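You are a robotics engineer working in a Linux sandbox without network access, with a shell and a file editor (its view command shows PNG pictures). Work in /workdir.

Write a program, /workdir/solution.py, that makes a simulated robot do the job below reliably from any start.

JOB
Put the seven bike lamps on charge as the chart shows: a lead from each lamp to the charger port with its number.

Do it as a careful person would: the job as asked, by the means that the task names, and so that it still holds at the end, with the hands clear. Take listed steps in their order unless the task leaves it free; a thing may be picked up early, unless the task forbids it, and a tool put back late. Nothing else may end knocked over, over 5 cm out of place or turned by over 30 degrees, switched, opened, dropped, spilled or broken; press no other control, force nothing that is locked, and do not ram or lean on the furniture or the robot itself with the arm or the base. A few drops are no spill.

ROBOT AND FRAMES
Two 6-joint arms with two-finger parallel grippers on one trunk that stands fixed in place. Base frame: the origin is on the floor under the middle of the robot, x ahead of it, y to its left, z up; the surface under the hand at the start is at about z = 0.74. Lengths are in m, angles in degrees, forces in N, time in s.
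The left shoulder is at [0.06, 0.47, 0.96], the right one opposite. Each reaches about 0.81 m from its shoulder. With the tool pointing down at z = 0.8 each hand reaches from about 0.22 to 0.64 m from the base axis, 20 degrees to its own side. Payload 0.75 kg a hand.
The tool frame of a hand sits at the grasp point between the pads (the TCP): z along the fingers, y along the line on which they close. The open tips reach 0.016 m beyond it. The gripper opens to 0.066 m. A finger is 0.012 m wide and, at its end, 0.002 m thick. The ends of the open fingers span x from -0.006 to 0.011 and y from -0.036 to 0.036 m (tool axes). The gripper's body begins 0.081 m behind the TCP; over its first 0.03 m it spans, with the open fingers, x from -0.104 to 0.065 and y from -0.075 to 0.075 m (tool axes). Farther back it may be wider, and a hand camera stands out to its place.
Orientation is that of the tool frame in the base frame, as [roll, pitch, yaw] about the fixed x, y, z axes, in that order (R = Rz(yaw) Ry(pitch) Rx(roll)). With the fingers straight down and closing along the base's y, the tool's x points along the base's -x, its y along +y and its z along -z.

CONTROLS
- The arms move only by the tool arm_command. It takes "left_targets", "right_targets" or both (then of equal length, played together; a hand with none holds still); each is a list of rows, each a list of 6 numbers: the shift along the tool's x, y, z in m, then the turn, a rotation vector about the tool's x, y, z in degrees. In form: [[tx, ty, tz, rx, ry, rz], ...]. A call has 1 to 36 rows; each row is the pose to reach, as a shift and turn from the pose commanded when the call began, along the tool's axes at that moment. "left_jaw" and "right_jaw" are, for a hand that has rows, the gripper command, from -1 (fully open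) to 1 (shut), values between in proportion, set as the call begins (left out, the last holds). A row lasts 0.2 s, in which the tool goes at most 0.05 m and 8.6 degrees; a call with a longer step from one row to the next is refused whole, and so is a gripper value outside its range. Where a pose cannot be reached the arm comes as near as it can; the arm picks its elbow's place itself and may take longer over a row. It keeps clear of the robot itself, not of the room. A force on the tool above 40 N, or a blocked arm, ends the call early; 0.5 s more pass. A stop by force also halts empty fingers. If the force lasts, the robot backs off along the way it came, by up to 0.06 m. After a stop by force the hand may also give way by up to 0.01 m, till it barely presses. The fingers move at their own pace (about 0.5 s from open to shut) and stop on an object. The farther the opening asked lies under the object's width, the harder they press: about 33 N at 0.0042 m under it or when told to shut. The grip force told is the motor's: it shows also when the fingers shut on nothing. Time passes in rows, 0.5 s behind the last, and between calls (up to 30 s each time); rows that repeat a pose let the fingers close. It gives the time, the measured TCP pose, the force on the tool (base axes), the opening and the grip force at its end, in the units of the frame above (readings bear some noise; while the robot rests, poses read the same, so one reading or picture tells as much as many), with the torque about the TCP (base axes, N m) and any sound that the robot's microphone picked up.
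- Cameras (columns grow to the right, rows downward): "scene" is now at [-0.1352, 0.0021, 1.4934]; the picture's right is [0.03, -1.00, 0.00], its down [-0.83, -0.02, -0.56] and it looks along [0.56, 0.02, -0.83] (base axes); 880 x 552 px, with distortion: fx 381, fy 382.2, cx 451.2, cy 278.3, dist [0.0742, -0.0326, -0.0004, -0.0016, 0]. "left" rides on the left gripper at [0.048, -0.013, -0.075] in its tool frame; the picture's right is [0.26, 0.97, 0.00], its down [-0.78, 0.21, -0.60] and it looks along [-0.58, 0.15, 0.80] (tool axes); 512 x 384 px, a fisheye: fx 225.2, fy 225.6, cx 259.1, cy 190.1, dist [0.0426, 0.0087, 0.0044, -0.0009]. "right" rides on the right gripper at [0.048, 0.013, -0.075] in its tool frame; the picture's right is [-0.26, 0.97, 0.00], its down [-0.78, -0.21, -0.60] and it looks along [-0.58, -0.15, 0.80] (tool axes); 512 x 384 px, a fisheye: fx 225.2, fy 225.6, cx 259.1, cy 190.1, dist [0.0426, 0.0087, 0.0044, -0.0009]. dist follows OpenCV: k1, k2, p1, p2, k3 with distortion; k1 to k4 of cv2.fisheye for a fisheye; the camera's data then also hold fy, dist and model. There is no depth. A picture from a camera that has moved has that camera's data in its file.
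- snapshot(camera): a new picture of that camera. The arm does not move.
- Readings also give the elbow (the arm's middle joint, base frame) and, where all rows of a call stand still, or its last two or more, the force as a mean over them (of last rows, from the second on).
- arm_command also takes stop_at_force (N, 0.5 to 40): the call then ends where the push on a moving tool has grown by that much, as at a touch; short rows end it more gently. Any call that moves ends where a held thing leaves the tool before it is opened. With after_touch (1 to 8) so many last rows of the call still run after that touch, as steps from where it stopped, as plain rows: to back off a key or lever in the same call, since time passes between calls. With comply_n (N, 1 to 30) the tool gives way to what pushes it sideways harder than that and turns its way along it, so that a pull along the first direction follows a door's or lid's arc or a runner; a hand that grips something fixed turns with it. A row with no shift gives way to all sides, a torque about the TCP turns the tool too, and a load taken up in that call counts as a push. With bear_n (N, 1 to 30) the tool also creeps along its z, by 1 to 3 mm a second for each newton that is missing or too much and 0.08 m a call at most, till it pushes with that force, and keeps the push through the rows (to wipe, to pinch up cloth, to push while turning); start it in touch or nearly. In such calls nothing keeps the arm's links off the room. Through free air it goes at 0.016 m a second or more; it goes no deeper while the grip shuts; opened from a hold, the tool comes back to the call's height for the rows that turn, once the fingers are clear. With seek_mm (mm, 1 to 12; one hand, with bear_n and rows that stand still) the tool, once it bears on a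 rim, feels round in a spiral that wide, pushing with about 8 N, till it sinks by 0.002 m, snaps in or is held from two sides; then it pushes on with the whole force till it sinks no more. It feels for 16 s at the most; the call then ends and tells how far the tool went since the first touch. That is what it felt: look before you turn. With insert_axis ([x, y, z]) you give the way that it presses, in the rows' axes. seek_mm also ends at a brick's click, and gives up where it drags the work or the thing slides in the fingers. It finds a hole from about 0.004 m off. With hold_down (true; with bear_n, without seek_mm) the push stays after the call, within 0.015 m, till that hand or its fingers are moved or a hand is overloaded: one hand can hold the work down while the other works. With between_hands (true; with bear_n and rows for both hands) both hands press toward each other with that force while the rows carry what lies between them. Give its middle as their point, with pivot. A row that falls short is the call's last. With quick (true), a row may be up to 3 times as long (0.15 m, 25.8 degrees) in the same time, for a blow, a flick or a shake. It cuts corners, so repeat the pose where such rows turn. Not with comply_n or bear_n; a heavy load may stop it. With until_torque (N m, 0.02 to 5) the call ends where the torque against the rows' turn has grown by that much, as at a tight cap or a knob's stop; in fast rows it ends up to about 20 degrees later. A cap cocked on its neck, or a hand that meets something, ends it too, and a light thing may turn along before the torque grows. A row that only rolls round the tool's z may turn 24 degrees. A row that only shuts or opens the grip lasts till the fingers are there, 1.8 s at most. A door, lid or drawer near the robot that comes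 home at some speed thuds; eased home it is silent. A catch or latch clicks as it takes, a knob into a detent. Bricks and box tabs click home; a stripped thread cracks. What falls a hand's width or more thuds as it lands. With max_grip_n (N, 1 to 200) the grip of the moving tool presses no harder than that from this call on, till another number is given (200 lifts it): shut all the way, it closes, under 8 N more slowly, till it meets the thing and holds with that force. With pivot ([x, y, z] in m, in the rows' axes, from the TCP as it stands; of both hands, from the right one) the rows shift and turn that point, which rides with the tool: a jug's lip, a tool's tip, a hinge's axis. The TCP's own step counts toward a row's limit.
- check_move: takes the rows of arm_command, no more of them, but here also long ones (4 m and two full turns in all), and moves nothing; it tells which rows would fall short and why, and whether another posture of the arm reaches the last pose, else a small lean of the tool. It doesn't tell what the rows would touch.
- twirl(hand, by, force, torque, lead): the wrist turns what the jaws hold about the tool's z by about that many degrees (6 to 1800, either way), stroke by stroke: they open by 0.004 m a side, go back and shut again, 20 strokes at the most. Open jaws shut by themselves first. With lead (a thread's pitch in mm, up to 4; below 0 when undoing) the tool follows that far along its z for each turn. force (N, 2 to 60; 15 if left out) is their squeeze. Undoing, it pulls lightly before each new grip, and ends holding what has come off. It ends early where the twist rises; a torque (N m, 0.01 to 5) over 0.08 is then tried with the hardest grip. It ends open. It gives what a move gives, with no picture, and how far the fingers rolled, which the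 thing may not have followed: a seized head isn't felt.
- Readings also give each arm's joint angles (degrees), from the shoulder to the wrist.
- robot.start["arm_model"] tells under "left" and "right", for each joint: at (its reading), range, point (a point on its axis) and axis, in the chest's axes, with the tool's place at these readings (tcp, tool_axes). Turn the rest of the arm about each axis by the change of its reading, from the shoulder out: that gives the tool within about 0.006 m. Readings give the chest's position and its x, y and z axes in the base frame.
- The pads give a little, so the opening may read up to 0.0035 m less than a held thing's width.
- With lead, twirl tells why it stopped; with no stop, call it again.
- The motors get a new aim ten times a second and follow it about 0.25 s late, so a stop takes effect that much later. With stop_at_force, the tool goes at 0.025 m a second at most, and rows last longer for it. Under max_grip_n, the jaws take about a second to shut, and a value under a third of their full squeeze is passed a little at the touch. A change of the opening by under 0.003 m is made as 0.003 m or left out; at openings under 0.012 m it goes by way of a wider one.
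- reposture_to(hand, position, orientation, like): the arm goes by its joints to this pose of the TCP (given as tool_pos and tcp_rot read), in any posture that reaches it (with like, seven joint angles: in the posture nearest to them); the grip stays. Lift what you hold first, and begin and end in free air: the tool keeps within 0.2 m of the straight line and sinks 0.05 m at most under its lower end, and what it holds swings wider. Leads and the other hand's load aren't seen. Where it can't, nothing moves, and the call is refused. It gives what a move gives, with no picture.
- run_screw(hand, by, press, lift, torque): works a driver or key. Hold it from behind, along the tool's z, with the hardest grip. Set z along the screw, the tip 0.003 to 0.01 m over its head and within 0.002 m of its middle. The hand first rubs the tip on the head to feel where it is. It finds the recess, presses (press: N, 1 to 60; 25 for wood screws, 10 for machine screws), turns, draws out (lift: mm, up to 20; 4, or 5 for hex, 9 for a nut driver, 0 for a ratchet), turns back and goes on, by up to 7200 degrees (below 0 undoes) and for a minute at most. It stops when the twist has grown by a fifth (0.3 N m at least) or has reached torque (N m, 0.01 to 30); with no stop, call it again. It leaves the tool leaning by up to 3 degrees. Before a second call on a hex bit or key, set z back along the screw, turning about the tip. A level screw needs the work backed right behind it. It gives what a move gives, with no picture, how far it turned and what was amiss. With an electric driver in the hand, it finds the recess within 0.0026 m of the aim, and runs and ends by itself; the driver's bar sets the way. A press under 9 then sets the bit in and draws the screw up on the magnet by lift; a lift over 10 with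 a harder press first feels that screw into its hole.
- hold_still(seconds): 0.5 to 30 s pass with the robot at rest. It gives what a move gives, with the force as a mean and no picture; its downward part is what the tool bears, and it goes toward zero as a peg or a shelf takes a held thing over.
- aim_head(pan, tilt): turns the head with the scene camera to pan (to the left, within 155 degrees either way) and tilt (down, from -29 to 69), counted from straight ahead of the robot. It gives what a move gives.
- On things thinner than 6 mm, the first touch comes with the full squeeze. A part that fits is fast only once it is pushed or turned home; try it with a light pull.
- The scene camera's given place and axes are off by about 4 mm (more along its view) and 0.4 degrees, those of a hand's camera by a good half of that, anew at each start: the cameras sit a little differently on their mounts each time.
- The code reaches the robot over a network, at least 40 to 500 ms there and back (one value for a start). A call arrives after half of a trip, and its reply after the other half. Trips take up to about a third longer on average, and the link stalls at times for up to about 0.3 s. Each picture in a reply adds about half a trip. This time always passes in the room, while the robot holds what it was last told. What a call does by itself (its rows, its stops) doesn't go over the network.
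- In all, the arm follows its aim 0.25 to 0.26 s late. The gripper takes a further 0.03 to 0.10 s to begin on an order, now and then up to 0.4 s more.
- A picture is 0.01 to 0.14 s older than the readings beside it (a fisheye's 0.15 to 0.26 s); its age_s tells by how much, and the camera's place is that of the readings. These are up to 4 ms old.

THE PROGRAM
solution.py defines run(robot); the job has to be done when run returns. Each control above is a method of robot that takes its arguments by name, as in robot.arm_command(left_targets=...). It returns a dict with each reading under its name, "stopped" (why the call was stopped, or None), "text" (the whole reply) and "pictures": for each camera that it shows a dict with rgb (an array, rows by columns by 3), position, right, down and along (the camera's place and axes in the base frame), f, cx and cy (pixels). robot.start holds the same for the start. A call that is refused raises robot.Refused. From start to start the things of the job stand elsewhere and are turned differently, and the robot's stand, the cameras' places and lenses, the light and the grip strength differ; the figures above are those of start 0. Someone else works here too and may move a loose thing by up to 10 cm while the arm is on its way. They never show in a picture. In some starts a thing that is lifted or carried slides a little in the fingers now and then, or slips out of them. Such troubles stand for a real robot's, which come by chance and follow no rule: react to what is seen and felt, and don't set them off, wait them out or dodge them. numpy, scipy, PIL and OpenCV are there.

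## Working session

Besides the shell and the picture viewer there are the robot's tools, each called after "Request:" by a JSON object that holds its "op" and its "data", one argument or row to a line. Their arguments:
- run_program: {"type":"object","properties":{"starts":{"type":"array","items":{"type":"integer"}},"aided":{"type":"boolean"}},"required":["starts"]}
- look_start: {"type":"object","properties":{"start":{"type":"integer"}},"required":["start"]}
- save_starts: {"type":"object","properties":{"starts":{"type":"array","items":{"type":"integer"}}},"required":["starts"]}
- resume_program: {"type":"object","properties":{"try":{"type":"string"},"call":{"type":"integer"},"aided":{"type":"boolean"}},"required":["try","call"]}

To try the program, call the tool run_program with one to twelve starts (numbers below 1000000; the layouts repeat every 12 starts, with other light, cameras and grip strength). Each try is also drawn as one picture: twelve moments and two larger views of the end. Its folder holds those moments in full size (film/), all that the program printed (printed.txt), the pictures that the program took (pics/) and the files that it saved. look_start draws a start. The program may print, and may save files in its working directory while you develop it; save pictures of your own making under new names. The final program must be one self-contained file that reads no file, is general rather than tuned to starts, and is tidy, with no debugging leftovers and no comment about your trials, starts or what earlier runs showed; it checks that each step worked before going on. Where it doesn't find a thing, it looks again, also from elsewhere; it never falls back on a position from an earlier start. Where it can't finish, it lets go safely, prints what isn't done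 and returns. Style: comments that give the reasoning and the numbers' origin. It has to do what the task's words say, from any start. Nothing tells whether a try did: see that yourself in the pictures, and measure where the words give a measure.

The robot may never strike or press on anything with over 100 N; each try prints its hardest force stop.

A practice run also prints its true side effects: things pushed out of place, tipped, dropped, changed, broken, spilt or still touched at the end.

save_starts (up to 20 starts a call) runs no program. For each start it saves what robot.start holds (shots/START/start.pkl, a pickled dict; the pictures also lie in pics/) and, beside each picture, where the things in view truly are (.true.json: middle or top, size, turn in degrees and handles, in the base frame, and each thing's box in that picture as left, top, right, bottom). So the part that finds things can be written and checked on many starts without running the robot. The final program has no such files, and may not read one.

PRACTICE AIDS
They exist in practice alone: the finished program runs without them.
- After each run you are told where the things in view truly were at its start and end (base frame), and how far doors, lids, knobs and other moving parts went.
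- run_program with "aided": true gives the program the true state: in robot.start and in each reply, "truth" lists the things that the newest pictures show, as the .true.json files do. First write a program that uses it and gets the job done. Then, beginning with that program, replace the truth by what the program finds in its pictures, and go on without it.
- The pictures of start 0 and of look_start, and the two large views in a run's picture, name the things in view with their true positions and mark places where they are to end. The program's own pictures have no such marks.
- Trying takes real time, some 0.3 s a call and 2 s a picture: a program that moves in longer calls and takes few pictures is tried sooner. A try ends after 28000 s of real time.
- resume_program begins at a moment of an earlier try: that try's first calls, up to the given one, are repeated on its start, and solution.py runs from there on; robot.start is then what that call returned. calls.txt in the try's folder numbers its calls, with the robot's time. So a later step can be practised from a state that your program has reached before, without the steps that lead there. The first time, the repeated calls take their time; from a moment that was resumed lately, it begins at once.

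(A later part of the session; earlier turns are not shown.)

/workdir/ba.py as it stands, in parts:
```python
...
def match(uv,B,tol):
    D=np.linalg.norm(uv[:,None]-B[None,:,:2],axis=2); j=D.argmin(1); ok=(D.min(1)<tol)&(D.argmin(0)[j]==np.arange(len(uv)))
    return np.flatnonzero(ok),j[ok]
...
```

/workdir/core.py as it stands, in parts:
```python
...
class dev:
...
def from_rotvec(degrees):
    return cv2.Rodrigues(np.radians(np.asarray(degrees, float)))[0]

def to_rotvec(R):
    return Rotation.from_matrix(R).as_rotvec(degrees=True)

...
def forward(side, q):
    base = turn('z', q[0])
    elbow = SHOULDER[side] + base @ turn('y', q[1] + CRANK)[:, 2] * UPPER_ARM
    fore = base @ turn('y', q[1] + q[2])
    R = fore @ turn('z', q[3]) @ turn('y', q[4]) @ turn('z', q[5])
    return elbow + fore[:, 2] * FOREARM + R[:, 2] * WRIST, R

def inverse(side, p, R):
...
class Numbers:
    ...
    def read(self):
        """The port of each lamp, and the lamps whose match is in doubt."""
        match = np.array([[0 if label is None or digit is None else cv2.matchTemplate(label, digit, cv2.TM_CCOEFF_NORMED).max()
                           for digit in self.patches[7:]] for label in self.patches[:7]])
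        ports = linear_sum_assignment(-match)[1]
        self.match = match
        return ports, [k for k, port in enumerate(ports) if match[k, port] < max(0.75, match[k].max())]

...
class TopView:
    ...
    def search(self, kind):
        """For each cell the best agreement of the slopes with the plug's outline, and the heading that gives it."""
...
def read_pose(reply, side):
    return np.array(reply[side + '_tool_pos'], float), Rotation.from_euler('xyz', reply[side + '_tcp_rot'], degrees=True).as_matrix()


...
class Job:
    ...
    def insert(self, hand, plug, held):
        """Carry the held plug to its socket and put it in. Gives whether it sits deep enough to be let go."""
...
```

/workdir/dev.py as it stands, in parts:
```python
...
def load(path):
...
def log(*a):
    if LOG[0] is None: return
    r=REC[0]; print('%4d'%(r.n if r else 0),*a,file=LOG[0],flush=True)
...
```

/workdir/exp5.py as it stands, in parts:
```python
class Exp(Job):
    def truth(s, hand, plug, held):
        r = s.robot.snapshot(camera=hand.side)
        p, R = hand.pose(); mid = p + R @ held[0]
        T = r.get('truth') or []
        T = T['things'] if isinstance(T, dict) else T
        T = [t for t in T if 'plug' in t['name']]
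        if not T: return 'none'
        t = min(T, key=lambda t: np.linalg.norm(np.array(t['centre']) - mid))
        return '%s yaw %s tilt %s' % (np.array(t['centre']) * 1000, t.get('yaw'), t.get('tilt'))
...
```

```bash
cd /workdir && for s in 54 51; do echo "#### $s"; grep -E '== trial| (start|probe|seek3|V[A-I][0-9]+) |pulled|relay|  held' runs/017_start$s/log.txt | cut -c6-140 | grep -v ' V[A-D]2[04] ' | head -48; done
```

```text
#### 54
== trial 0 round 8 t 28.5 real 142
   held round match 0.78 [ 0.2 -0.3 -0.1 -0.5  0.4]
   held round match 0.75 [ 0.2 -0.   0.1 -0.1 -0.1]
   start no [ 2.2 -1.7  0.6] [-3.6, 1.2, 0.1] [-179.6   13.2 -177.4] 0.0s T [495. 312. 791.] yaw -90.0 tilt 89
   probe no [-1.1 -0.6  2.1] [-7.0, 1.6, 7.5] [-179.8   12.4 -177.3] 3.1s T [498. 311. 790.] yaw -90.0 tilt 89
   VC12 no [-6.5  0.5  7.8] [-14.9, -0.3, -2.6] [ 179.8   13.  -178.6] 4.4s T [501. 310. 785.] yaw -90.0 tilt 110
   VC16 no [-10.1   0.1  13.3] [-7.6, -3.2, -11.3] [ 179.7   13.7 -179. ] 4.5s T [503. 311. 778.] yaw -81.0 tilt 130
   VC28 no [-12.2  -0.   14.9] [-22.4, -2.4, -6.5] [-179.7   14.7 -177.4] 4.5s T [504. 311. 776.] yaw -77.0 tilt 137
   pulled 24 [24.9  1.1 26.6] gap 10.3
   held round match 0.62 [-2.3 -0.4 -0.4 -5.3  1.8]
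   held round match 0.72 [ -3.7  -0.1  -1.  -16.9   1.5]
   relay (array([ 8.6, -0.4, 11.1]), np.float64(-2.4811280734311483))
== trial 1 round 8 t 98.8 real 695
   held round match 0.77 [-0.7 -0.   0.3 -5.1  0.3]
   held round match 0.80 [-0.1  0.   0.2 -2.4  0.1]
   start no [ 1.5 -2.2 -0.9] [-2.9, 1.4, 0.9] [-179.7    9.3 -177.9] 0.0s T [495. 312. 793.] yaw -93.0 tilt 93
   probe no [-4.5 -0.4 -0.2] [-9.7, 2.8, 4.8] [-179.9    8.6 -178. ] 3.1s T [501. 310. 793.] yaw -89.0 tilt 88
   VD12 no [-8.5 -0.1  0.4] [-18.8, 2.6, 2.7] [-179.8    6.  -177.6] 4.3s T [505. 310. 793.] yaw -87.0 tilt 87
   VD16 no [-8.7 -0.1  0.5] [-21.8, 2.0, 0.1] [-179.7    6.3 -177.5] 4.3s T [505. 310. 793.] yaw -87.0 tilt 87
   VD28 SNAP [-8.9  0.2  0.3] [-33.2, 3.4, 0.2] [-179.9    6.2 -177.5] 4.5s T [505. 310. 793.] yaw -87.0 tilt 87
   pulled 16 [9.7 9.8 2.2] gap 10.5
   held round match 0.86 [ 0.4 -0.   0.1 -0.3 -0.2]
== trial 2 round 8 t 145.6 real 969
   held round match 0.83 [-0.  -0.   0.  -0.1 -0.1]
   held round match 0.82 [-0.2 -0.1  0.   0.  -0.3]
   start no [ 2.7 -1.  -0.5] [-3.8, 0.7, 1.0] [ 179.8    6.1 -177.6] 0.0s T [494. 311. 794.] yaw -87.0 tilt 86
   probe no [-4.3  0.1 -0.2] [-10.4, 3.3, 4.9] [ 179.6    5.5 -177.8] 3.0s T [501. 310. 794.] yaw -86.0 tilt 86
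   VA12 no [-6.5  0.3  0.8] [-17.7, 2.7, 1.8] [ 179.7    5.7 -176.9] 4.5s T [503. 310. 792.] yaw -88.0 tilt 89
   VA16 no [-8.5  0.4  1.6] [-18.9, 1.1, 0.3] [ 179.9    6.  -177.4] 4.5s T [504. 310. 791.] yaw -93.0 tilt 92
   VA28 no [-9.   0.6  2. ] [-33.6, 2.0, 8.5] [ 180.     6.1 -177.4] 4.5s T [504. 310. 791.] yaw -93.0 tilt 93
   pulled 16 [9.2 8.  5.2] gap 10.3
   held round match 0.86 [-0.4 -0.1  0.1 -2.6  0.6]
   relay (array([ 7.2, -0.2,  9.6]), np.float64(5.1021935808936005))
== trial 3 round 8 t 214.6 real 1260
   held round match 0.72 [-1.5 -0.2 -0.3 -1.   0.7]
   held round match 0.72 [-0.4  0.  -0.1  0.3  0.5]
   start no [ 2.3 -1.2  0.5] [-2.8, 1.1, 0.5] [ 179.9   12.6 -178.1] 0.0s T [495. 311. 794.] yaw -93.0 tilt 98
   probe no [-3.4  0.   4. ] [-10.1, 2.6, 2.1] [ 179.7   11.6 -178.3] 3.1s T [501. 310. 791.] yaw -91.0 tilt 92
   VB12 no [-6.7 -0.   4.8] [-21.9, 2.9, 5.6] [-179.8   12.6 -178.4] 4.3s T [503. 310. 790.] yaw -92.0 tilt 95
   VB16 no [-8.3  0.1  6. ] [-29.3, 5.2, 12.6] [-180.    12.5 -178.6] 4.3s T [503. 310. 790.] yaw -93.0 tilt 96
   VB28 no [-11.7   0.4   6.4] [-26.2, -2.1, 2.8] [-179.4   13.8 -178.7] 4.3s T [503. 310. 790.] yaw -93.0 tilt 96
   pulled 16 [3.9 5.8 9.4] gap 10.3
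   held round match 0.74 [-2.6  0.5  0.1  0.1 -0.4]
== trial 4 round 7 t 261.2 real 1462
   held round match 0.77 [-0.7  0.1  0.   0.2  0.1]
   held round match 0.75 [-0.1  0.1  0.1 -0.   0.2]
   start no [ 1.1 -2.9 -0.4] [-3.4, 0.1, 1.6] [-179.4   13.4 -178. ] 0.0s T [494. 372. 797.] yaw -92.0 tilt 93
   probe no [-5.1 -1.   4.4] [-10.5, 0.9, 0.2] [-179.6   12.3 -178.3] 3.0s T [500. 370. 793.] yaw -90.0 tilt 87
#### 51
== trial 0 round 8 t 27.4 real 127
   held round match 0.64 [0.8 0.  0.1 0.6 0.2]
   held round match 0.64 [0.7 0.  0.2 0.7 0.3]
   held round match 0.61 [ -0.7  -0.2   6.5 -16.8  -0.1]
   held round match 0.48 [0.1 0.1 0.1 0.1 0.1]
   held round match 0.50 [-0.6 -0.1  0.1  2.9 -0. ]
   held round match 0.59 [ 5.4  0.2  5.1 12.5 -1.1]
   start no [-0.2 -1.7  2. ] [3.4, -1.4, 0.0] [179.5  17.9 176.2] 0.0s T [492. 312. 790.] yaw -90.0 tilt 90
   probe no [-9.8 -0.  -0.3] [-10.0, 3.0, 6.1] [179.4  17.6 176.1] 2.5s T [501. 310. 793.] yaw -91.0 tilt 88
   VB12 no [-11.7  -0.7  -1. ] [-11.0, -1.1, 2.7] [-179.3   30.7  177. ] 4.4s T [502. 310. 787.] yaw -90.0 tilt 105
   VB16 no [-11.4  -0.7  -1.1] [-11.4, -1.5, 0.8] [-179.7   30.4  176.1] 4.2s T [502. 310. 788.] yaw -91.0 tilt 103
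   VB28 no [-11.7  -1.2  -2.2] [-19.7, -4.1, 0.0] [179.9  30.6 175.9] 4.2s T [502. 310. 789.] yaw -91.0 tilt 100
   pulled 24 [17.1  8.5  7.4] gap 10.4
   held round match 0.45 [-1.8  0.  -0.7  8.2 -1.1]
   held round match 0.48 [-1.4 -0.  -1.   8.4 -1.4]
   held round match 0.67 [-7.1  0.  -3.8 -8.9  0.8]
== trial 1 round 8 t 73.2 real 489
   held round match 0.52 [ 0.3 -0.2 -0.2  3.2  0. ]
   held round match 0.56 [ 0.4 -0.1 -0.3  6.1  1. ]
   held round match 0.50 [-6.3 -0.2  3.3 -4.2  0.6]
   held round match 0.59 [-0.3 -0.1 -0.2  1.8  0.3]
   held round match 0.60 [-0.  -0.2 -0.2  4.4  0.5]
   held round match 0.59 [  0.7  -0.    2.8 -10.9  -0.1]
   start no [ 2.4 -0.4  0.8] [-2.5, 0.7, 1.1] [179.5  25.2 175.7] 0.0s T [495. 310. 791.] yaw -91.0 tilt 90
   probe no [-3.8 -0.8  0.4] [-7.9, 2.4, 6.9] [179.4  24.9 176. ] 2.5s T [501. 310. 792.] yaw -90.0 tilt 89
   VC12 SNAP [-9.7 -1.1  0.9] [-18.6, 3.1, 8.7] [179.6  26.8 175.9] 4.4s T [507. 310. 791.] yaw -91.0 tilt 92
   pulled 24 [10.3 10.3  5. ] gap 10.1
   held round match 0.68 [-0.1 -0.   0.  -0.   0.7]
   relay (array([7.2, 0.1, 7.6]), np.float64(24.401993581069252))
== trial 2 round 8 t 113.7 real 801
   held round match 0.61 [-0.3  0.4  0.1  6.2 -1.1]
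   held round match 0.65 [-1.4  0.1  1.5 10.7 -0.4]
   held round match 0.62 [ 0.3  0.1  3.   5.7 -0.7]
   held round match 0.57 [ 0.  -0.1  0.1  0.7  0.4]
   held round match 0.62 [-0.1 -0.   2.2 -8.2  0.1]
   held round match 0.63 [-0.4 -0.1  2.8 -8.6  0.1]
   start no [-2.2 -1.6 -6.2] [0.9, 0.5, 0.9] [-179.8   25.1  177.7] 0.0s T [497. 311. 794.] yaw -89.0 tilt 88
   probe no [-3.  -1.1 -3.1] [-9.1, 2.7, 8.7] [180.   24.3 177.9] 2.5s T [498. 310. 791.] yaw -89.0 tilt 87
   VD12 SNAP [-11.8  -0.4  -1.6] [-5.8, -1.4, -5.0] [179.3  16.4 175.5] 4.2s T [506. 310. 793.] yaw -91.0 tilt 88
   pulled 24 [15.3 11.   5.9] gap 10.4
   held round match 0.66 [-2.3 -0.3 -0.5 -0.2  0.4]
   held round match 0.68 [-2.6 -0.1 -0.8  0.   0.8]
   held round match 0.68 [-2.  -0.1 -1.4 -0.9  0.4]
== trial 3 round 8 t 138.0 real 967
   held round match 0.68 [-0.3 -0.2 -0.2 -0.8  0. ]
   held round match 0.40 [ 0.3  0.1  0.2 -0.9  1. ]
   held round match 0.38 [ 4.9 -0.2  1.5 -5.2  0.4]
   held round match 0.45 [ 6.7  0.1  4.1 19.  -0.6]
```

```bash
cd /workdir && cat > /tmp/e6.py <<'E'
import glob,re,numpy as np
for mode in range(3):
  rows=[]
  for d in sorted(glob.glob('runs/01[67]_*')):
    n=int(d.split('start')[-1])
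    if n%3!=mode: continue
    for l in open(d+'/log.txt'):
        m=re.search(r'== trial \d+ (.*) (\d+) t',l)
        if m: sock=int(m[2])
        m=re.search(r' (start|probe) no \[([^\]]*)\].* T \[([^\]]*)\] yaw (\S+) tilt (\S+)',l)
        if m:
            v=(np.array(m[2].split(),float),np.array(m[3].split(),float),float(m[4]),float(m[5]))
            if m[1]=='start': st=v
            else: rows.append((sock,n,st,v))
  print('mode',mode,len(rows))
  for s in sorted({r[0] for r in rows}):
    R=[r for r in rows if r[0]==s and r[2][0][0]>0]
    a=np.array([np.r_[r[2][0],r[3][0],r[3][1][0]-498] for r in R]); ok=a[:,6]>=(2 if mode==0 else 1)
    print(' sock',s,'in',ok.sum(),'start',a[ok,:3].mean(0).round(1),a[ok,:3].std(0).round(1),'after',a[ok,3:6].mean(0).round(1),a[ok,3:6].std(0).round(1),'| out:',' '.join('(%.1f %.1f>%.1f %.1f %.1f)'%tuple(x[1:6]) for x in a[~ok]))
E
python /tmp/e6.py
python - <<'E'
import sys; sys.path.insert(0,'/workdir')
import dev,cv2,numpy as np
ims=[]
for s in (51,54,60):
    L=dev.load('/workdir/runs/017_start%d'%s)
    lines=[l for l in open('/workdir/runs/017_start%d/log.txt'%s) if ' see ' in l][:2]
    for l in lines:
        i=int(l.split()[0]); rgb=L[i][2]['pictures']['left']['rgb']; ims.append(cv2.resize(rgb[60:300,130:370],None,fx=2,fy=2,interpolation=cv2.INTER_CUBIC))
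cv2.imwrite('/tmp/a.png',np.vstack([np.hstack(ims[0::2]),np.hstack(ims[1::2])])[...,::-1])
E
```

```text
mode 0 83
 sock 7 in 27 start [ 2.2 -1.4 -0. ] [0.5 0.6 0.5] after [-4.3 -0.3  0.7] [0.6 0.5 1.3] | out: (-2.1 1.0>-0.9 -0.7 2.1) (-1.4 0.9>-1.3 -1.4 1.9)
 sock 8 in 26 start [ 2.  -1.4 -0.3] [0.5 0.7 0.5] after [-4.3 -0.1  0.2] [0.6 0.3 0.9] | out: (-0.1 -0.3>0.5 -0.2 0.1) (-2.0 -0.4>-0.6 -1.4 1.4) (-1.7 0.6>-1.1 -0.6 2.1)
 sock 9 in 15 start [ 2.2 -1.4 -0.1] [0.5 0.5 0.6] after [-4.3 -0.  -0. ] [0.9 0.4 0.5] | out: (-2.0 -0.4>-0.3 -0.1 1.2) (-1.7 -0.6>-0.9 -0.4 0.6) (-1.1 1.1>-1.6 -0.2 1.4) (-2.2 1.2>-1.2 -1.0 1.5)
 sock 10 in 3 start [ 2.4 -1.8  0.1] [0.5 0.6 0.3] after [-4.9 -0.8  0.3] [0.  0.2 0.2] | out: 
mode 1 84
 sock 0 in 30 start [ 1.8 -1.3 -0.3] [0.8 0.6 0.6] after [-2.5  0.2  0.4] [0.5 0.3 0.4] | out: (-0.2 -0.2>-1.6 0.9 0.9) (-0.3 -0.1>-0.5 0.9 -0.0)
 sock 1 in 5 start [ 2.1 -1.   0.3] [0.5 0.5 0.3] after [-3.2  0.4  0.6] [0.3 0.1 0.2] | out: 
 sock 2 in 29 start [ 2.1 -1.3 -0.1] [0.7 0.5 0.5] after [-2.1  0.5  0.4] [0.4 0.4 0.5] | out: (-0.7 -1.0>-1.1 0.8 0.3) (-1.2 0.3>-1.1 0.6 0.4) (-0.2 -0.5>-0.9 0.8 0.3)
 sock 3 in 14 start [ 1.8 -1.1 -0. ] [0.7 0.5 0.4] after [-2.7  0.4  0.7] [0.6 0.4 0.3] | out: (-0.3 -0.0>-0.6 0.9 1.1)
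mode 2 93
 sock 4 in 23 start [ 2.1  1.5 -0. ] [0.6 0.5 0.5] after [-2.3 -0.4  0.5] [0.7 0.3 0.5] | out: (1.1 -0.0>-1.3 -0.5 1.0) (1.0 0.1>-0.9 -0.5 1.4) (1.4 -0.4>-1.1 -0.3 1.2) (0.1 0.6>-0.9 -0.6 1.8) (1.0 -0.4>-1.2 -0.8 0.9) (1.2 0.5>-2.3 -0.6 1.2) (1.7 -0.2>-2.1 -0.5 0.6) (2.1 -0.7>0.1 -0.5 0.5) (0.9 -0.0>-1.4 -0.7 0.9) (0.6 -0.4>-1.0 -0.6 0.6) (0.8 0.1>-1.2 -0.4 1.2) (0.5 0.6>-0.7 -0.6 1.5) (1.1 0.1>-1.2 -0.0 1.8) (0.2 -0.7>-1.4 -0.5 1.3) (1.4 0.6>-3.1 -0.0 1.2) (1.0 -0.5>-0.7 -1.0 0.9) (1.1 -0.6>-0.9 -0.3 0.7)
 sock 5 in 26 start [2.2 1.5 0. ] [0.4 0.5 0.6] after [-2.6 -0.   0.6] [0.5 0.3 0.4] | out: (0.2 0.1>-1.6 -0.4 1.5) (1.7 0.0>-1.5 -7.2 2.3) (1.6 -0.5>-2.2 -0.4 1.1) (2.0 -0.0>-2.7 -0.2 0.7) (1.3 -0.1>-2.0 -0.2 1.4) (0.5 0.7>-2.1 0.2 0.9)
 sock 6 in 11 start [ 2.3  1.4 -0.4] [0.5 0.2 0.5] after [-3.2  0.2  0.5] [0.7 0.2 0.4] | out: (1.3 -0.6>-1.9 0.3 0.8) (1.2 -0.3>-1.5 -0.4 0.5) (0.3 -0.5>-1.5 -1.0 0.9) (0.8 0.1>-1.3 -0.5 0.3) (0.8 0.4>-2.7 -0.2 0.6) (0.6 0.4>-2.4 0.2 1.4) (1.3 0.6>-2.7 0.1 1.6) (1.7 0.5>-3.1 0.4 1.8) (1.6 -0.4>-2.8 0.4 1.6)
```

View /tmp/a.png

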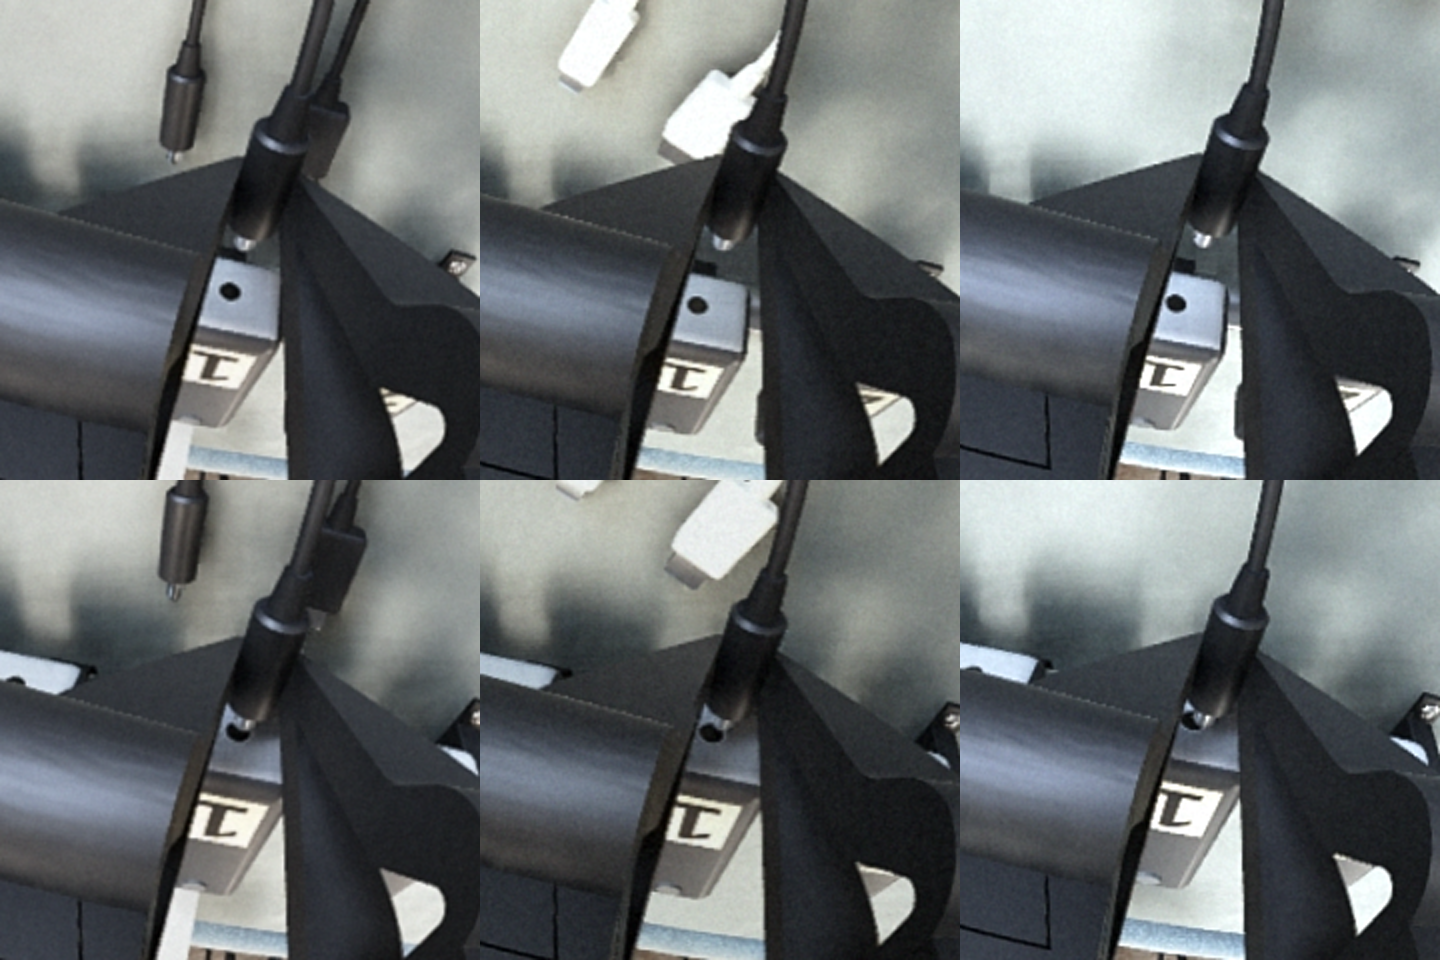

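```bash
cd /workdir
cat ed.py; cat films.py; grep -v ' view \| clear \|lean \| held ' runs/015_start59/log.txt | awk '/== connect round socket 9 attempt 0/,/== connect black wide socket 3 attempt 4/' | cut -c1-200 | sed 's/np.float64//g' | head -60
```

```text
def sub(path, a, b, n=1):
    path='/workdir/src/'+path; s=open(path).read(); assert s.count(a)>=1,(path,a); open(path,'w').write(s.replace(a,b) if n==0 else s.replace(a,b,n))
def between(path, a, b, new):
    path='/workdir/src/'+path; s=open(path).read(); i=s.index(a); j=s.index(b,i) if b else len(s); open(path,'w').write(s[:i]+new+s[j:])
G,O,S,P,M,H,T,J='1_geometry.py','2_outlines.py','3_station.py','4_plugs.py','5_model.py','6_hand.py','7_track.py','8_job.py'
import sys
from PIL import Image, ImageDraw
run=sys.argv[1]; starts=sys.argv[2:]
box=(95,60,245,150); S=2.6; w,h=int((box[2]-box[0])*S),int((box[3]-box[1])*S)
W=Image.new('RGB',(w*4,h*3*len(starts)))
for n,s in enumerate(starts):
    im=Image.open(f'runs/{run}_start{s}/film.png').convert('RGB')
    for k in range(12):
        t=im.crop((k%4*320,k//4*200,k%4*320+320,k//4*200+200)); c=t.crop(box).resize((w,h),Image.BICUBIC); c.paste(t.crop((0,0,45,16)),(0,0)); W.paste(c,(k%4*w,(n*3+k//4)*h))
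W.save('/tmp/a.png')
  95 == connect round socket 9 attempt 0 t 152.4 real 590
  99 hover left round Grip(toe=(0.00756362337679456), opening=0.025800000000000003, lean=18, backward=False) match 0.84 [-0.7 -0.1 -0.6] at [434.6 -15.3 -11.8] [4, 9, 12, 13, 18]
 102 take off [-2.   1.6  0.6] dz 0.0 gap 10.5
 105   see [24.8 -2.1  0.5] [0, 1, 14, 15] t 168.1
 109   see [ 1.3 -1.4 -0.8] [0, 1, 7, 14] t 173.2
 110    HEARD snap
 110   SEEK snap [-9.5 -0.1 -0.7] 5.4s
 113   sitting round 9 match 0.82 [-0.5  0.   0.  -0.9 -0.4]
 115 == connect black wide socket 3 attempt 0 t 182.7 real 744
 117    moved black wide [442.8  24.7  -8.2] [436.1  39.1 -51.9]
 119 hover left black wide Grip(toe=(0.008), opening=0.032, lean=24, backward=False) match 0.81 [-0.2 -0.3 -1. ] at [435.8  38.7 -52.9] [0, 4, 5, 6, 18, 19, 20]
 119 -- shift black wide None
 121 hover left black wide Grip(toe=0.005, opening=0.027000000000000003, lean=18, backward=False) match 0.82 [ 0.  -0.2  0.2] at [435.9  38.6 -52.7] [0, 4, 5, 6, 18, 19, 20]
 124 take off [-6.2 -0.4 -0.2] dz 2.1 gap 14.4
 124    tip 40
 124 spot 5.6 [396.   14.    0.3] None
 129 == connect black wide socket 3 attempt 1 t 204.3 real 865
 131    moved black wide [396.   14.    0.3] [401.   44.  -41.2]
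 133 hover left black wide Grip(toe=(0.008), opening=0.032, lean=22, backward=False) match 0.77 [ 0.4 -0.3 -0.8] at [401.5  43.7 -42. ] [5, 6, 18, 19, 20]
 136 take off [-39.8 -23.2   3.7] dz 11.4 gap 0.0
 138 == connect black wide socket 3 attempt 2 t 219.7 real 908
 142 hover left black wide Grip(toe=(0.008), opening=0.032, lean=22, backward=False) match 0.78 [-0.1 -0.5 -1. ] at [401.2  43.2 -42.4] [0, 1, 5, 6, 19, 20]
 145 take off [-47.1 -29.6  -3.4] dz 20.8 gap 0.0
 147 -- shift black wide None
 149 hover left black wide Grip(toe=0.005, opening=0.027000000000000003, lean=18, backward=False) match 0.79 [0.2 0.  0. ] at [401.4  43.2 -42.4] [0, 1, 5, 6, 19, 20]
 152 take off [-48.1 -32.8  -4.2] dz 18.9 gap 0.0
 154 == connect black wide socket 3 attempt 3 t 251.4 real 979
 158 hover left black wide Grip(toe=(0.008), opening=0.032, lean=22, backward=False) match 0.82 [ 0.1 -0.7 -1.7] at [401.5  43.1 -43. ] [0, 1, 6, 14, 19, 20]
 161 take off [-51.2 -39.7  -4.6] dz 23.5 gap 0.0
 163 -- shift black wide None
 165 hover left black wide Grip(toe=0.005, opening=0.027000000000000003, lean=18, backward=False) match 0.79 [-0.1  0.2  0.1] at [401.3  43.3 -42.9] [0, 1, 6, 14, 19, 20]
 168 take off [-53.7 -37.5  -4.7] dz 21.0 gap 0.0
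 170 == connect black wide socket 3 attempt 4 t 282.7 real 1048
```

```bash
cd /workdir && cat > show.py <<'E'
"""show.py run start idx... : pictures at those call numbers (nearest picture at or before) -> /tmp/a.png"""
import sys,dev,cv2,numpy as np
L=dev.load('runs/%s_start%s'%(sys.argv[1],sys.argv[2])); ims=[]
for i in map(int,sys.argv[3:]):
    while L[i][0]!='snapshot': i-=1
    (k,p),=L[i][2]['pictures'].items(); rgb=p['rgb']
    if k=='scene': rgb=cv2.resize(rgb[180:372,300:600] if 0 else rgb[165:390,290:590],(640,480),interpolation=cv2.INTER_CUBIC)
    else: rgb=cv2.resize(rgb,(640,480),interpolation=cv2.INTER_CUBIC)
    rgb=np.ascontiguousarray(rgb); cv2.putText(rgb,'%d %s'%(i,k),(4,18),0,0.6,(255,0,0),2); ims.append(rgb)
n=2 if len(ims) in(2,4) else 3
while len(ims)%n: ims.append(ims[0]*0)
cv2.imwrite('/tmp/a.png',np.vstack([np.hstack(ims[k:k+n]) for k in range(0,len(ims),n)])[...,::-1])
E
python show.py 015 59 121 129 133 142
python - <<'E'
import sys; sys.path.insert(0,'/workdir')
import dev,numpy as np
L=dev.load('/workdir/runs/015_start59')
for i in range(132,139):
    name,kw,r,s=L[i]
    if name!='arm_command': print(i,name); continue
    side='left'
    print(i,'t%.1f'%r['time'],len(kw[side+'_targets']),np.array(kw[side+'_targets'][-1])*[1e3,1e3,1e3,1,1,1],np.array(r[side+'_tool_pos'])*1000,np.array(r[side+'_tcp_rot']),'F',r[side+'_wrist_force'],r['left_joint angles'],r['stopped'], re.findall('fall[^\n]*|short[^\n]*',r['text']) if (re:=__import__('re')) else '')
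E
```

```text
132 t209.8 9 [  9.4  45.6 162.2   7.4  -9.9  24.6] [415.4  17.8 792. ] [-161.1   32.5  150.9] F [-3.2, 2.0, 2.6] [49.3, 39.3, 0.0, 93.3, 34.0, 13.3, -16.3] None []
133 snapshot
134 t211.9 6 [ 2.  -0.9 13.3 -0.   0.4  0.9] [417.3  11.2 780.8] [-161.6   32.7  150.2] F [-1.9, 2.5, 1.1] [49.7, 41.6, 0.0, 91.3, 33.8, 12.8, -16.4] None []
135 t214.9 12 [ 3.4 -2.5 12.4  0.  -0.4  0.2] [418.    4.1 770.6] [-161.6   33.4  150.1] F [-2.9, 4.9, 1.8] [50.2, 43.7, 0.0, 90.0, 35.8, 11.3, -18.4] None []
136 t216.3 3 [0. 0. 0. 0. 0. 0.] [418.2   4.1 770.5] [-161.7   33.4  150.1] F [-3.3, 2.8, 1.5] [50.2, 43.7, 0.0, 89.9, 35.3, 11.4, -17.9] None []
137 t217.7 3 [0. 0. 0. 0. 0. 0.] [418.    3.9 770.4] [-161.7   33.4  150.1] F [-1.5, 2.2, 1.8] [50.3, 43.7, 0.0, 89.9, 34.8, 11.4, -17.3] None []
138 t219.7 6 [-57.9 -19.9 -79.5  13.5 -12.4  -4.2] [422.3   5.2 859.5] [-141.4   41.4  161.5] F [3.8, -4.1, -3.2] [45.9, 33.3, 0.0, 98.8, 101.8, 18.9, -81.1] None []
```

View /tmp/a.png

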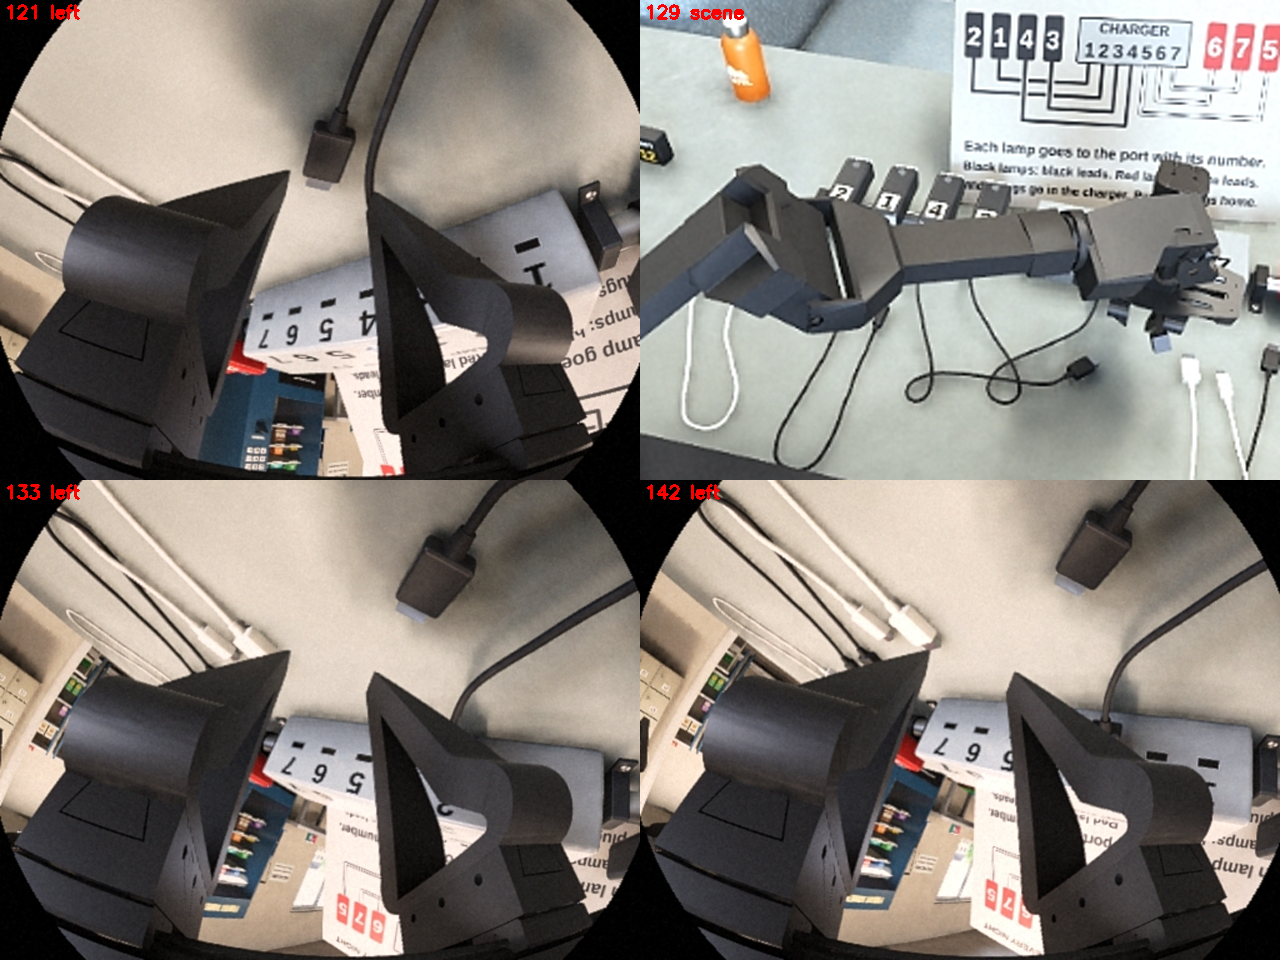

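```bash
cd /workdir && cat > /tmp/sync.py <<'E'
import sys,glob,re; sys.path.insert(0,'/workdir')
import dev,numpy as np
from core import read_pose,from_rotvec,to_rotvec
import collections
msgs=collections.Counter()
for s in sys.argv[2:]:
    L=dev.load('/workdir/runs/%s_start%s'%(sys.argv[1],s)); aim={h:read_pose(L[0][2],h) for h in('left','right')}; bad={h:False for h in aim}
    for i,(name,kw,r,_) in enumerate(L):
        if name!='arm_command' or isinstance(r,str): continue
        h='left' if 'left_targets' in kw else 'right'
        row=np.array(kw[h+'_targets'][-1]); p,R=aim[h]; aim[h]=(p+R@row[:3],R@from_rotvec(row[3:]))
        m=read_pose(r,h)
        extra=[l for l in r['text'].split('\n') if not re.match(r'(time|left_|right_|chest|head|heard|stops so far|(left|right) joints allow|the (left|right) tool went|$)',l)]
        for e in extra: msgs[re.sub(r'-?[\d.]+','#',e)[:150]]+=1
        if r['stopped']: aim[h]=m
        d=np.linalg.norm(m[0]-aim[h][0])*1000; a=np.linalg.norm(to_rotvec(m[1].T@aim[h][1])); F=np.linalg.norm(r[h+'_wrist_force'])
        b=(d>24 or a>6) and F<11
        if b and not bad[h]: print(s,i,h,'d %.0f a %.1f F %.0f'%(d,a,F),r[h+'_joint angles'],extra,[k for k in kw if 'targets' not in k])
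        bad[h]=b or (bad[h] and F>=11)
for m,c in msgs.most_common(): print(c,m)
E
python /tmp/sync.py 015 59 53 55 57 49 51 2>&1 | cut -c1-330
```

```text
59 126 left d 37 a 17.8 F 10 [61.6, 69.8, 0.0, 32.6, -25.2, 87.7, 64.8] ['left hand out of reach, approached as far as the arm can: row 5 (row 5: joint 2 at its end (1 is at the shoulder); short by 0.008 m and 6.0 degrees)'] []
59 788 right d 35 a 2.1 F 3 [55.3, 23.1, 0.0, 125.5, 51.4, 20.5, -89.5] ["right hand out of reach, approached as far as the arm can: row 3 (row 3: the arm would meet the robot's body; short by 0.004 m and 0.0 degrees)"] []
53 758 left d 24 a 2.4 F 2 [71.2, 39.2, 0.0, 77.8, -21.7, 60.3, 80.6] [] []
53 846 left d 28 a 2.7 F 3 [47.9, 46.6, 0.0, 65.2, -25.3, 53.4, 59.9] [] []
55 821 right d 39 a 2.2 F 1 [45.3, 65.9, 0.0, 15.6, -11.4, 76.4, 45.1] [] []
55 827 right d 24 a 2.1 F 11 [46.9, 57.7, 0.0, 44.7, -15.0, 60.5, 52.9] [] []
49 232 right d 25 a 2.1 F 2 [70.4, 49.5, 0.0, 58.6, -23.1, 65.0, 77.5] [] []
44 stopped in row # (left hand): the force on the tool passed its limit at # N (the readings are from after the stop); the commanded pose is now the meas
39 stopped in row # (left hand): it sank and bears again, or is held from two sides; the commanded pose is now the measured one
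37 stopped in row # (left hand): the force on the tool changed by as much as was asked; the commanded pose now lies on the row's line, as far along as th
25 stopped in row # (right hand): the force on the tool passed its limit at # N (the readings are from after the stop); the commanded pose is now the mea
23 stopped in row # (right hand): it sank and bears again, or is held from two sides; the commanded pose is now the measured one
15 stopped in row # (left hand): the arm was blocked; the commanded pose is now the measured one
14 stopped in row # (right hand): the force on the tool changed by as much as was asked; the commanded pose now lies on the row's line, as far along as t
7 right hand out of reach, approached as far as the arm can: row # (row #: the arm would meet the robot's body; short by # m and # degrees)
6 left hand out of reach, approached as far as the arm can: row # (row #: joint # at its end (# is at the shoulder); short by # m and # degrees)
6 right hand out of reach, approached as far as the arm can: row # (row #: joint # at its end (# is at the shoulder); short by # m and # degrees)
2 stopped in row # (left hand): the arm was blocked (hand on something outside); the commanded pose is now the measured one
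1 stopped in row # (right hand): the held thing left the tool; the commanded pose is now the measured one
1 stopped in row # (right hand): the arm was blocked; the commanded pose is now the measured one
```

```bash
cd /workdir && python - <<'E'
import sys,glob,re
import dev,numpy as np
from core import *
L=dev.load('runs/015_start59')
print({k:[(j['range']) for j in v['joints']] if isinstance(v,dict) and 'joints' in v else v for k,v in L[0][2]['arm_model'].items() if k=='left'})
seen=set()
for s in (59,55,53,57,49,51):
    L=dev.load('runs/015_start%d'%s); log=open('runs/015_start%d/log.txt'%s).read().split('\n')
    for i,(name,kw,r,_) in enumerate(L):
        if name!='arm_command' or isinstance(r,str): continue
        h='left' if 'left_targets' in kw else 'right'
        for l in r['text'].split('\n'):
            if 'on the row' in l and 'x' not in seen: seen.add('x'); print(l)
            if 'out of reach' in l:
                prev=[x for x in log if x[:4].strip().isdigit() and int(x[:4])<=i and re.search('hover|take|spot|see|view|SEEK|sitting',x)][-1]
                print(s,i,h,len(kw[h+'_targets']),r[h+'_joint angles'],np.array(r[h+'_tool_pos'])*1000,l[l.index('can:')+4:][:110],'<',prev[5:30], [k for k in r if 'reach' in k or 'short' in k])
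E
```

```text
Traceback (most recent call last):
  File "<stdin>", line 4, in <module>
AttributeError: type object 'dev' has no attribute 'load'
```

```bash
cd /workdir && python - <<'E'
import sys,glob,re
import dev,numpy as np
L=dev.load('runs/015_start59')
print(str(L[0][2]['arm_model']['left'])[:1100])
seen=set()
for s in (59,55,53,57,49,51):
    L=dev.load('runs/015_start%d'%s); log=open('runs/015_start%d/log.txt'%s).read().split('\n')
    for i,(name,kw,r,_) in enumerate(L):
        if name!='arm_command' or isinstance(r,str): continue
        h='left' if 'left_targets' in kw else 'right'
        for l in r['text'].split('\n'):
            if 'on the row' in l and 'x' not in seen: seen.add('x'); print(l)
            if 'out of reach' in l:
                prev=[x for x in log if x[:4].strip().isdigit() and int(x[:4])<=i and re.search('hover|take|spot|see|view|SEEK|sitting',x)][-1]
                print(s,i,h,len(kw[h+'_targets']),r[h+'_joint angles'],np.array(r[h+'_tool_pos'])*1000,l[l.index('can:')+4:][:110],'<',prev[5:30], [k for k in r if 'reach' in k or 'short' in k])
E
```

```text
{'at': [49.99, 5.1, 0.01, 83.07, 0.0, 92.85, 49.79], 'range': [[-175.0, 175.0], [-104.0, 70.0], [0.0, 0.0], [2.0, 178.0], [-175.0, 175.0], [-105.0, 126.0], [-175.0, 175.0]], 'point': [[0.06, 0.47, -0.048], [0.06, 0.47, 0.0], [0.06, 0.47, 0.0], [0.1153, 0.4041, 0.2935], [0.2438, 0.251, 0.2999], [0.308, 0.1745, 0.3031], [0.3068, 0.1759, 0.1984]], 'axis': [[0.0, 0.0, -1.0], [0.766, 0.6429, 0.0], [0.0, 0.0, 0.0], [0.766, 0.6429, 0.0], [-0.6425, 0.7656, -0.032], [0.766, 0.6429, 0.0001], [0.0113, -0.0136, 0.9998]], 'slides': [False, False, False, False, False, False, False], 'tcp': [0.3058, 0.1772, 0.1034], 'tool_axes': [[-0.9999, 0.0027, 0.0106], [0.0029, 0.9999, 0.0136], [-0.0105, 0.0136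, -0.9999]]}
stopped in row 2 (left hand): the force on the tool changed by as much as was asked; the commanded pose now lies on the row's line, as far along as the tool got
59 126 left 8 [61.6, 69.8, 0.0, 32.6, -25.2, 87.7, 64.8] [402.8  14.2 764.9]  row 5 (row 5: joint 2 at its end (1 is at the shoulder); short by 0.008 m and 6.0 degrees) < spot 5.6 [396.   14.    0 ['left hand out of reach, approached as far as the arm can']
59 768 right 5 [53.8, 21.7, 0.0, 127.1, 35.6, 22.8, -76.2] [ 238.  -150.3  770.1]  row 1 (row 1: the arm would meet the robot's body; short by 0.005 m and 0.0 degrees) < hover right white wide Gr ['right hand out of reach, approached as far as the arm can']
59 779 right 7 [53.8, 21.9, 0.0, 126.8, 34.9, 22.2, -75.7] [ 241.6 -149.3  769.4]  row 6 (row 6: the arm would meet the robot's body; short by 0.006 m and 0.0 degrees) < hover right white wide Gr ['right hand out of reach, approached as far as the arm can']
59 788 right 6 [55.3, 23.1, 0.0, 125.5, 51.4, 20.5, -89.5] [ 236.1 -119.   773.9]  row 3 (row 3: the arm would meet the robot's body; short by 0.004 m and 0.0 degrees) < hover right white wide Gr ['right hand out of reach, approached as far as the arm can']
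59 797 right 8 [55.5, 22.5, 0.0, 126.1, 47.6, 19.9, -85.3] [ 236.7 -124.   774.5]  row 7 (row 7: the arm would meet the robot's body; short by 0.007 m and 1.0 degrees) < hover right white wide Gr ['right hand out of reach, approached as far as the arm can']
59 815 right 7 [59.5, 25.4, 0.0, 118.9, 19.7, 24.9, -54.9] [ 238.2 -111.8  768.6]  row 6 (row 6: the arm would meet the robot's body; short by 0.006 m and 0.0 degrees) < hover right white wide Gr ['right hand out of reach, approached as far as the arm can']
59 824 right 9 [55.2, 22.0, 0.0, 126.0, 38.4, 19.3, -76.8] [ 244.5 -132.6  774.2]  row 7 (row 7: the arm would meet the robot's body; short by 0.004 m and 0.0 degrees) < hover right white wide Gr ['right hand out of reach, approached as far as the arm can']
59 833 right 10 [55.4, 21.6, 0.0, 126.0, 36.0, 19.2, -75.0] [ 245.6 -132.8  776. ]  row 9 (row 9: the arm would meet the robot's body; short by 0.005 m and 1.0 degrees) < hover right white wide Gr ['right hand out of reach, approached as far as the arm can']
55 817 right 8 [45.8, 66.1, 0.0, 18.9, -12.3, 73.3, 47.9] [556.8 -17.5 872.1]  row 8 (row 8: joint 2 at its end (1 is at the shoulder); short by 0.0 m and 0.0 degrees) <   sitting white wide 4 ma ['right hand out of reach, approached as far as the arm can']
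55 818 right 3 [45.8, 66.1, 0.0, 18.5, -12.3, 73.3, 47.9] [557.4 -16.4 874.6]  row 1 (row 1: joint 2 at its end (1 is at the shoulder); short by 0.004 m and 0.0 degrees) <   sitting white wide 4 ma ['right hand out of reach, approached as far as the arm can']
55 819 right 5 [45.6, 66.4, 0.0, 19.2, -12.2, 72.1, 47.4] [559.8 -16.9 867.8]  row 2 (row 2: joint 2 at its end (1 is at the shoulder); short by 0.016 m and 1.0 degrees) <   sitting white wide 4 ma ['right hand out of reach, approached as far as the arm can']
53 626 right 8 [45.7, 69.1, 0.0, 23.5, -7.5, 82.4, 41.4] [510.5 -45.6 800.2]  row 1 (row 1: joint 2 at its end (1 is at the shoulder); short by 0.0 m and 0.0 degrees) <   SEEK no [-8.6 -1.  -5.5 ['right hand out of reach, approached as far as the arm can']
57 153 left 3 [47.4, 71.1, 0.0, 23.3, -11.3, 81.4, 45.7] [506.7  42.  782.5]  row 3 (row 3: joint 2 at its end (1 is at the shoulder); short by 0.0 m and 0.0 degrees) <   SEEK no [-3.4  0.5  0.2 ['left hand out of reach, approached as far as the arm can']
57 154 left 8 [47.0, 71.2, 0.0, 22.9, -10.5, 81.4, 44.8] [507.7  42.4 783. ]  row 4 (row 4: joint 2 at its end (1 is at the shoulder); short by 0.0 m and 0.0 degrees) <   SEEK no [-3.4  0.5  0.2 ['left hand out of reach, approached as far as the arm can']
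57 155 left 8 [47.0, 71.4, 0.0, 22.5, -10.4, 81.7, 44.6] [507.9  42.4 783. ]  row 1 (row 1: joint 2 at its end (1 is at the shoulder); short by 0.0 m and 0.0 degrees) <   SEEK no [-3.4  0.5  0.2 ['left hand out of reach, approached as far as the arm can']
57 156 left 3 [47.0, 71.4, 0.0, 22.4, -10.4, 81.7, 44.5] [508.   42.4 783. ]  row 1 (row 1: joint 2 at its end (1 is at the shoulder); short by 0.004 m and 0.0 degrees) <   SEEK no [-3.4  0.5  0.2 ['left hand out of reach, approached as far as the arm can']
57 157 left 15 [47.0, 71.4, 0.0, 22.4, -10.3, 81.7, 44.4] [508.   42.4 783.1]  row 1 (row 1: joint 2 at its end (1 is at the shoulder); short by 0.008 m and 1.0 degrees) <   SEEK no [-3.4  0.5  0.2 ['left hand out of reach, approached as far as the arm can']
49 498 right 8 [52.9, 69.0, 0.0, 24.2, -20.2, 75.0, 53.6] [500.6   2.2 811.3]  row 2 (row 2: joint 2 at its end (1 is at the shoulder); short by 0.0 m and 0.0 degrees) <   SEEK no [-4.8 -0.7 -4.5 ['right hand out of reach, approached as far as the arm can']
49 499 right 3 [52.9, 69.0, 0.0, 24.2, -20.2, 75.0, 53.6] [500.6   2.4 811.7]  row 1 (row 1: joint 2 at its end (1 is at the shoulder); short by 0.004 m and 0.0 degrees) <   SEEK no [-4.8 -0.7 -4.5 ['right hand out of reach, approached as far as the arm can']
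```

```bash
cd /workdir && cat > /tmp/obs.py <<'E'
import sys; sys.path.insert(0,'/workdir')
import dev as D,numpy as np
from core import read_pose,from_rotvec,to_rotvec,inverse,forward
def jac(h,q):
    p,R=forward(h,q); J=[]
    for d in np.eye(6)*0.01:
        p2,R2=forward(h,q+d); J.append(np.r_[p2-p,np.radians(to_rotvec(R2@R.T))]/np.radians(0.01))
    return np.array(J)
for run,s in (('017',56),('017',55),('017',60),('015',49),('015',51),('017',62)):
    L=D.load('/workdir/runs/%s_start%s'%(run,s)); aim={h:read_pose(L[0][2],h) for h in('left','right')}; ok={h:True for h in aim}; X={h:[] for h in aim}
    for i,(name,kw,r,_) in enumerate(L):
        if name!='arm_command' or isinstance(r,str): continue
        h='left' if 'left_targets' in kw else 'right'
        row=np.array(kw[h+'_targets'][-1]); p,R=aim[h]; aim[h]=(p+R@row[:3],R@from_rotvec(row[3:])); m=read_pose(r,h)
        if 'bear_n' in kw or 'out of reach' in r['text']: ok[h]=False
        if r['stopped']: aim[h]=m; ok[h]='now the measured' in r['stopped']
        if ok[h]:
            q=inverse(h,*m); tau=jac(h,q)@np.r_[r[h+'_wrist_force'],r[h+'_torque']]
            X[h].append(np.r_[inverse(h,*aim[h])-q,tau])
    for h in X:
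        if len(X[h])<12: continue
        A=np.array(X[h]); out=[]
        for j in range(6):
            M=np.c_[A[:,6+j],np.ones(len(A))]; c=np.linalg.lstsq(M,A[:,j],rcond=None)[0]; out.append('%5.2f %5.2f (%.2f/%.2f)'%(*c,(A[:,j]-M@c).std(),A[:,j].std()))
        print(s,h[0],len(A),' | '.join(out))
E
python /tmp/obs.py
```

```text
56 r 24 -0.61 -0.11 (0.62/0.74) | -0.09  0.09 (0.78/0.79) | -0.29  0.15 (0.35/0.55) | -0.85 -0.19 (0.31/0.37) | -0.06  0.14 (0.56/0.56) |  0.65  0.24 (0.32/0.32)
55 l 20  0.07  0.01 (0.20/0.20) | -0.25 -0.12 (0.61/0.64) |  0.06 -0.24 (0.75/0.75) |  0.25 -0.08 (0.31/0.31) | -0.28 -0.07 (0.43/0.52) |  1.96  0.13 (0.37/0.38)
60 l 33 -0.14  0.09 (0.21/0.21) | -0.17  0.07 (0.50/0.57) | -0.27  0.14 (0.41/0.56) |  0.63 -0.04 (0.45/0.45) | -0.04 -0.06 (0.42/0.42) | -2.91  0.09 (0.35/0.36)
49 l 174 -0.18  0.02 (0.23/0.24) | -0.22  0.10 (0.58/0.66) | -0.23 -0.24 (0.58/0.64) | -0.41 -0.06 (0.87/0.87) | -0.22  0.18 (0.48/0.51) |  2.39 -0.03 (0.65/0.65)
49 r 137 -0.67 -0.03 (0.35/0.88) | -0.14  0.02 (0.74/0.78) | -0.22 -0.27 (0.67/0.74) | -0.81  0.17 (0.67/0.74) | -0.15  0.21 (0.49/0.51) | -0.64 -0.07 (0.47/0.47)
51 l 379 -0.74  0.03 (0.40/1.25) | -0.13  0.15 (0.72/0.75) | -0.18 -0.32 (0.54/0.61) | -0.82  0.03 (0.66/0.81) | -0.17  0.09 (0.48/0.52) |  0.06  0.01 (0.58/0.58)
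51 r 126 -0.55 -0.05 (0.30/0.50) | -0.18  0.05 (0.62/0.68) | -0.22 -0.27 (0.60/0.65) | -0.64 -0.00 (0.56/0.58) | -0.21  0.36 (0.44/0.46) | -0.63  0.12 (0.42/0.42)
62 r 24  0.01 -0.08 (0.14/0.14) | -0.37  0.12 (0.57/0.64) | -0.16 -0.05 (0.20/0.26) |  0.21 -0.41 (0.35/0.35) | -0.07 -0.09 (0.27/0.28) | -2.98  0.28 (0.37/0.37)
```

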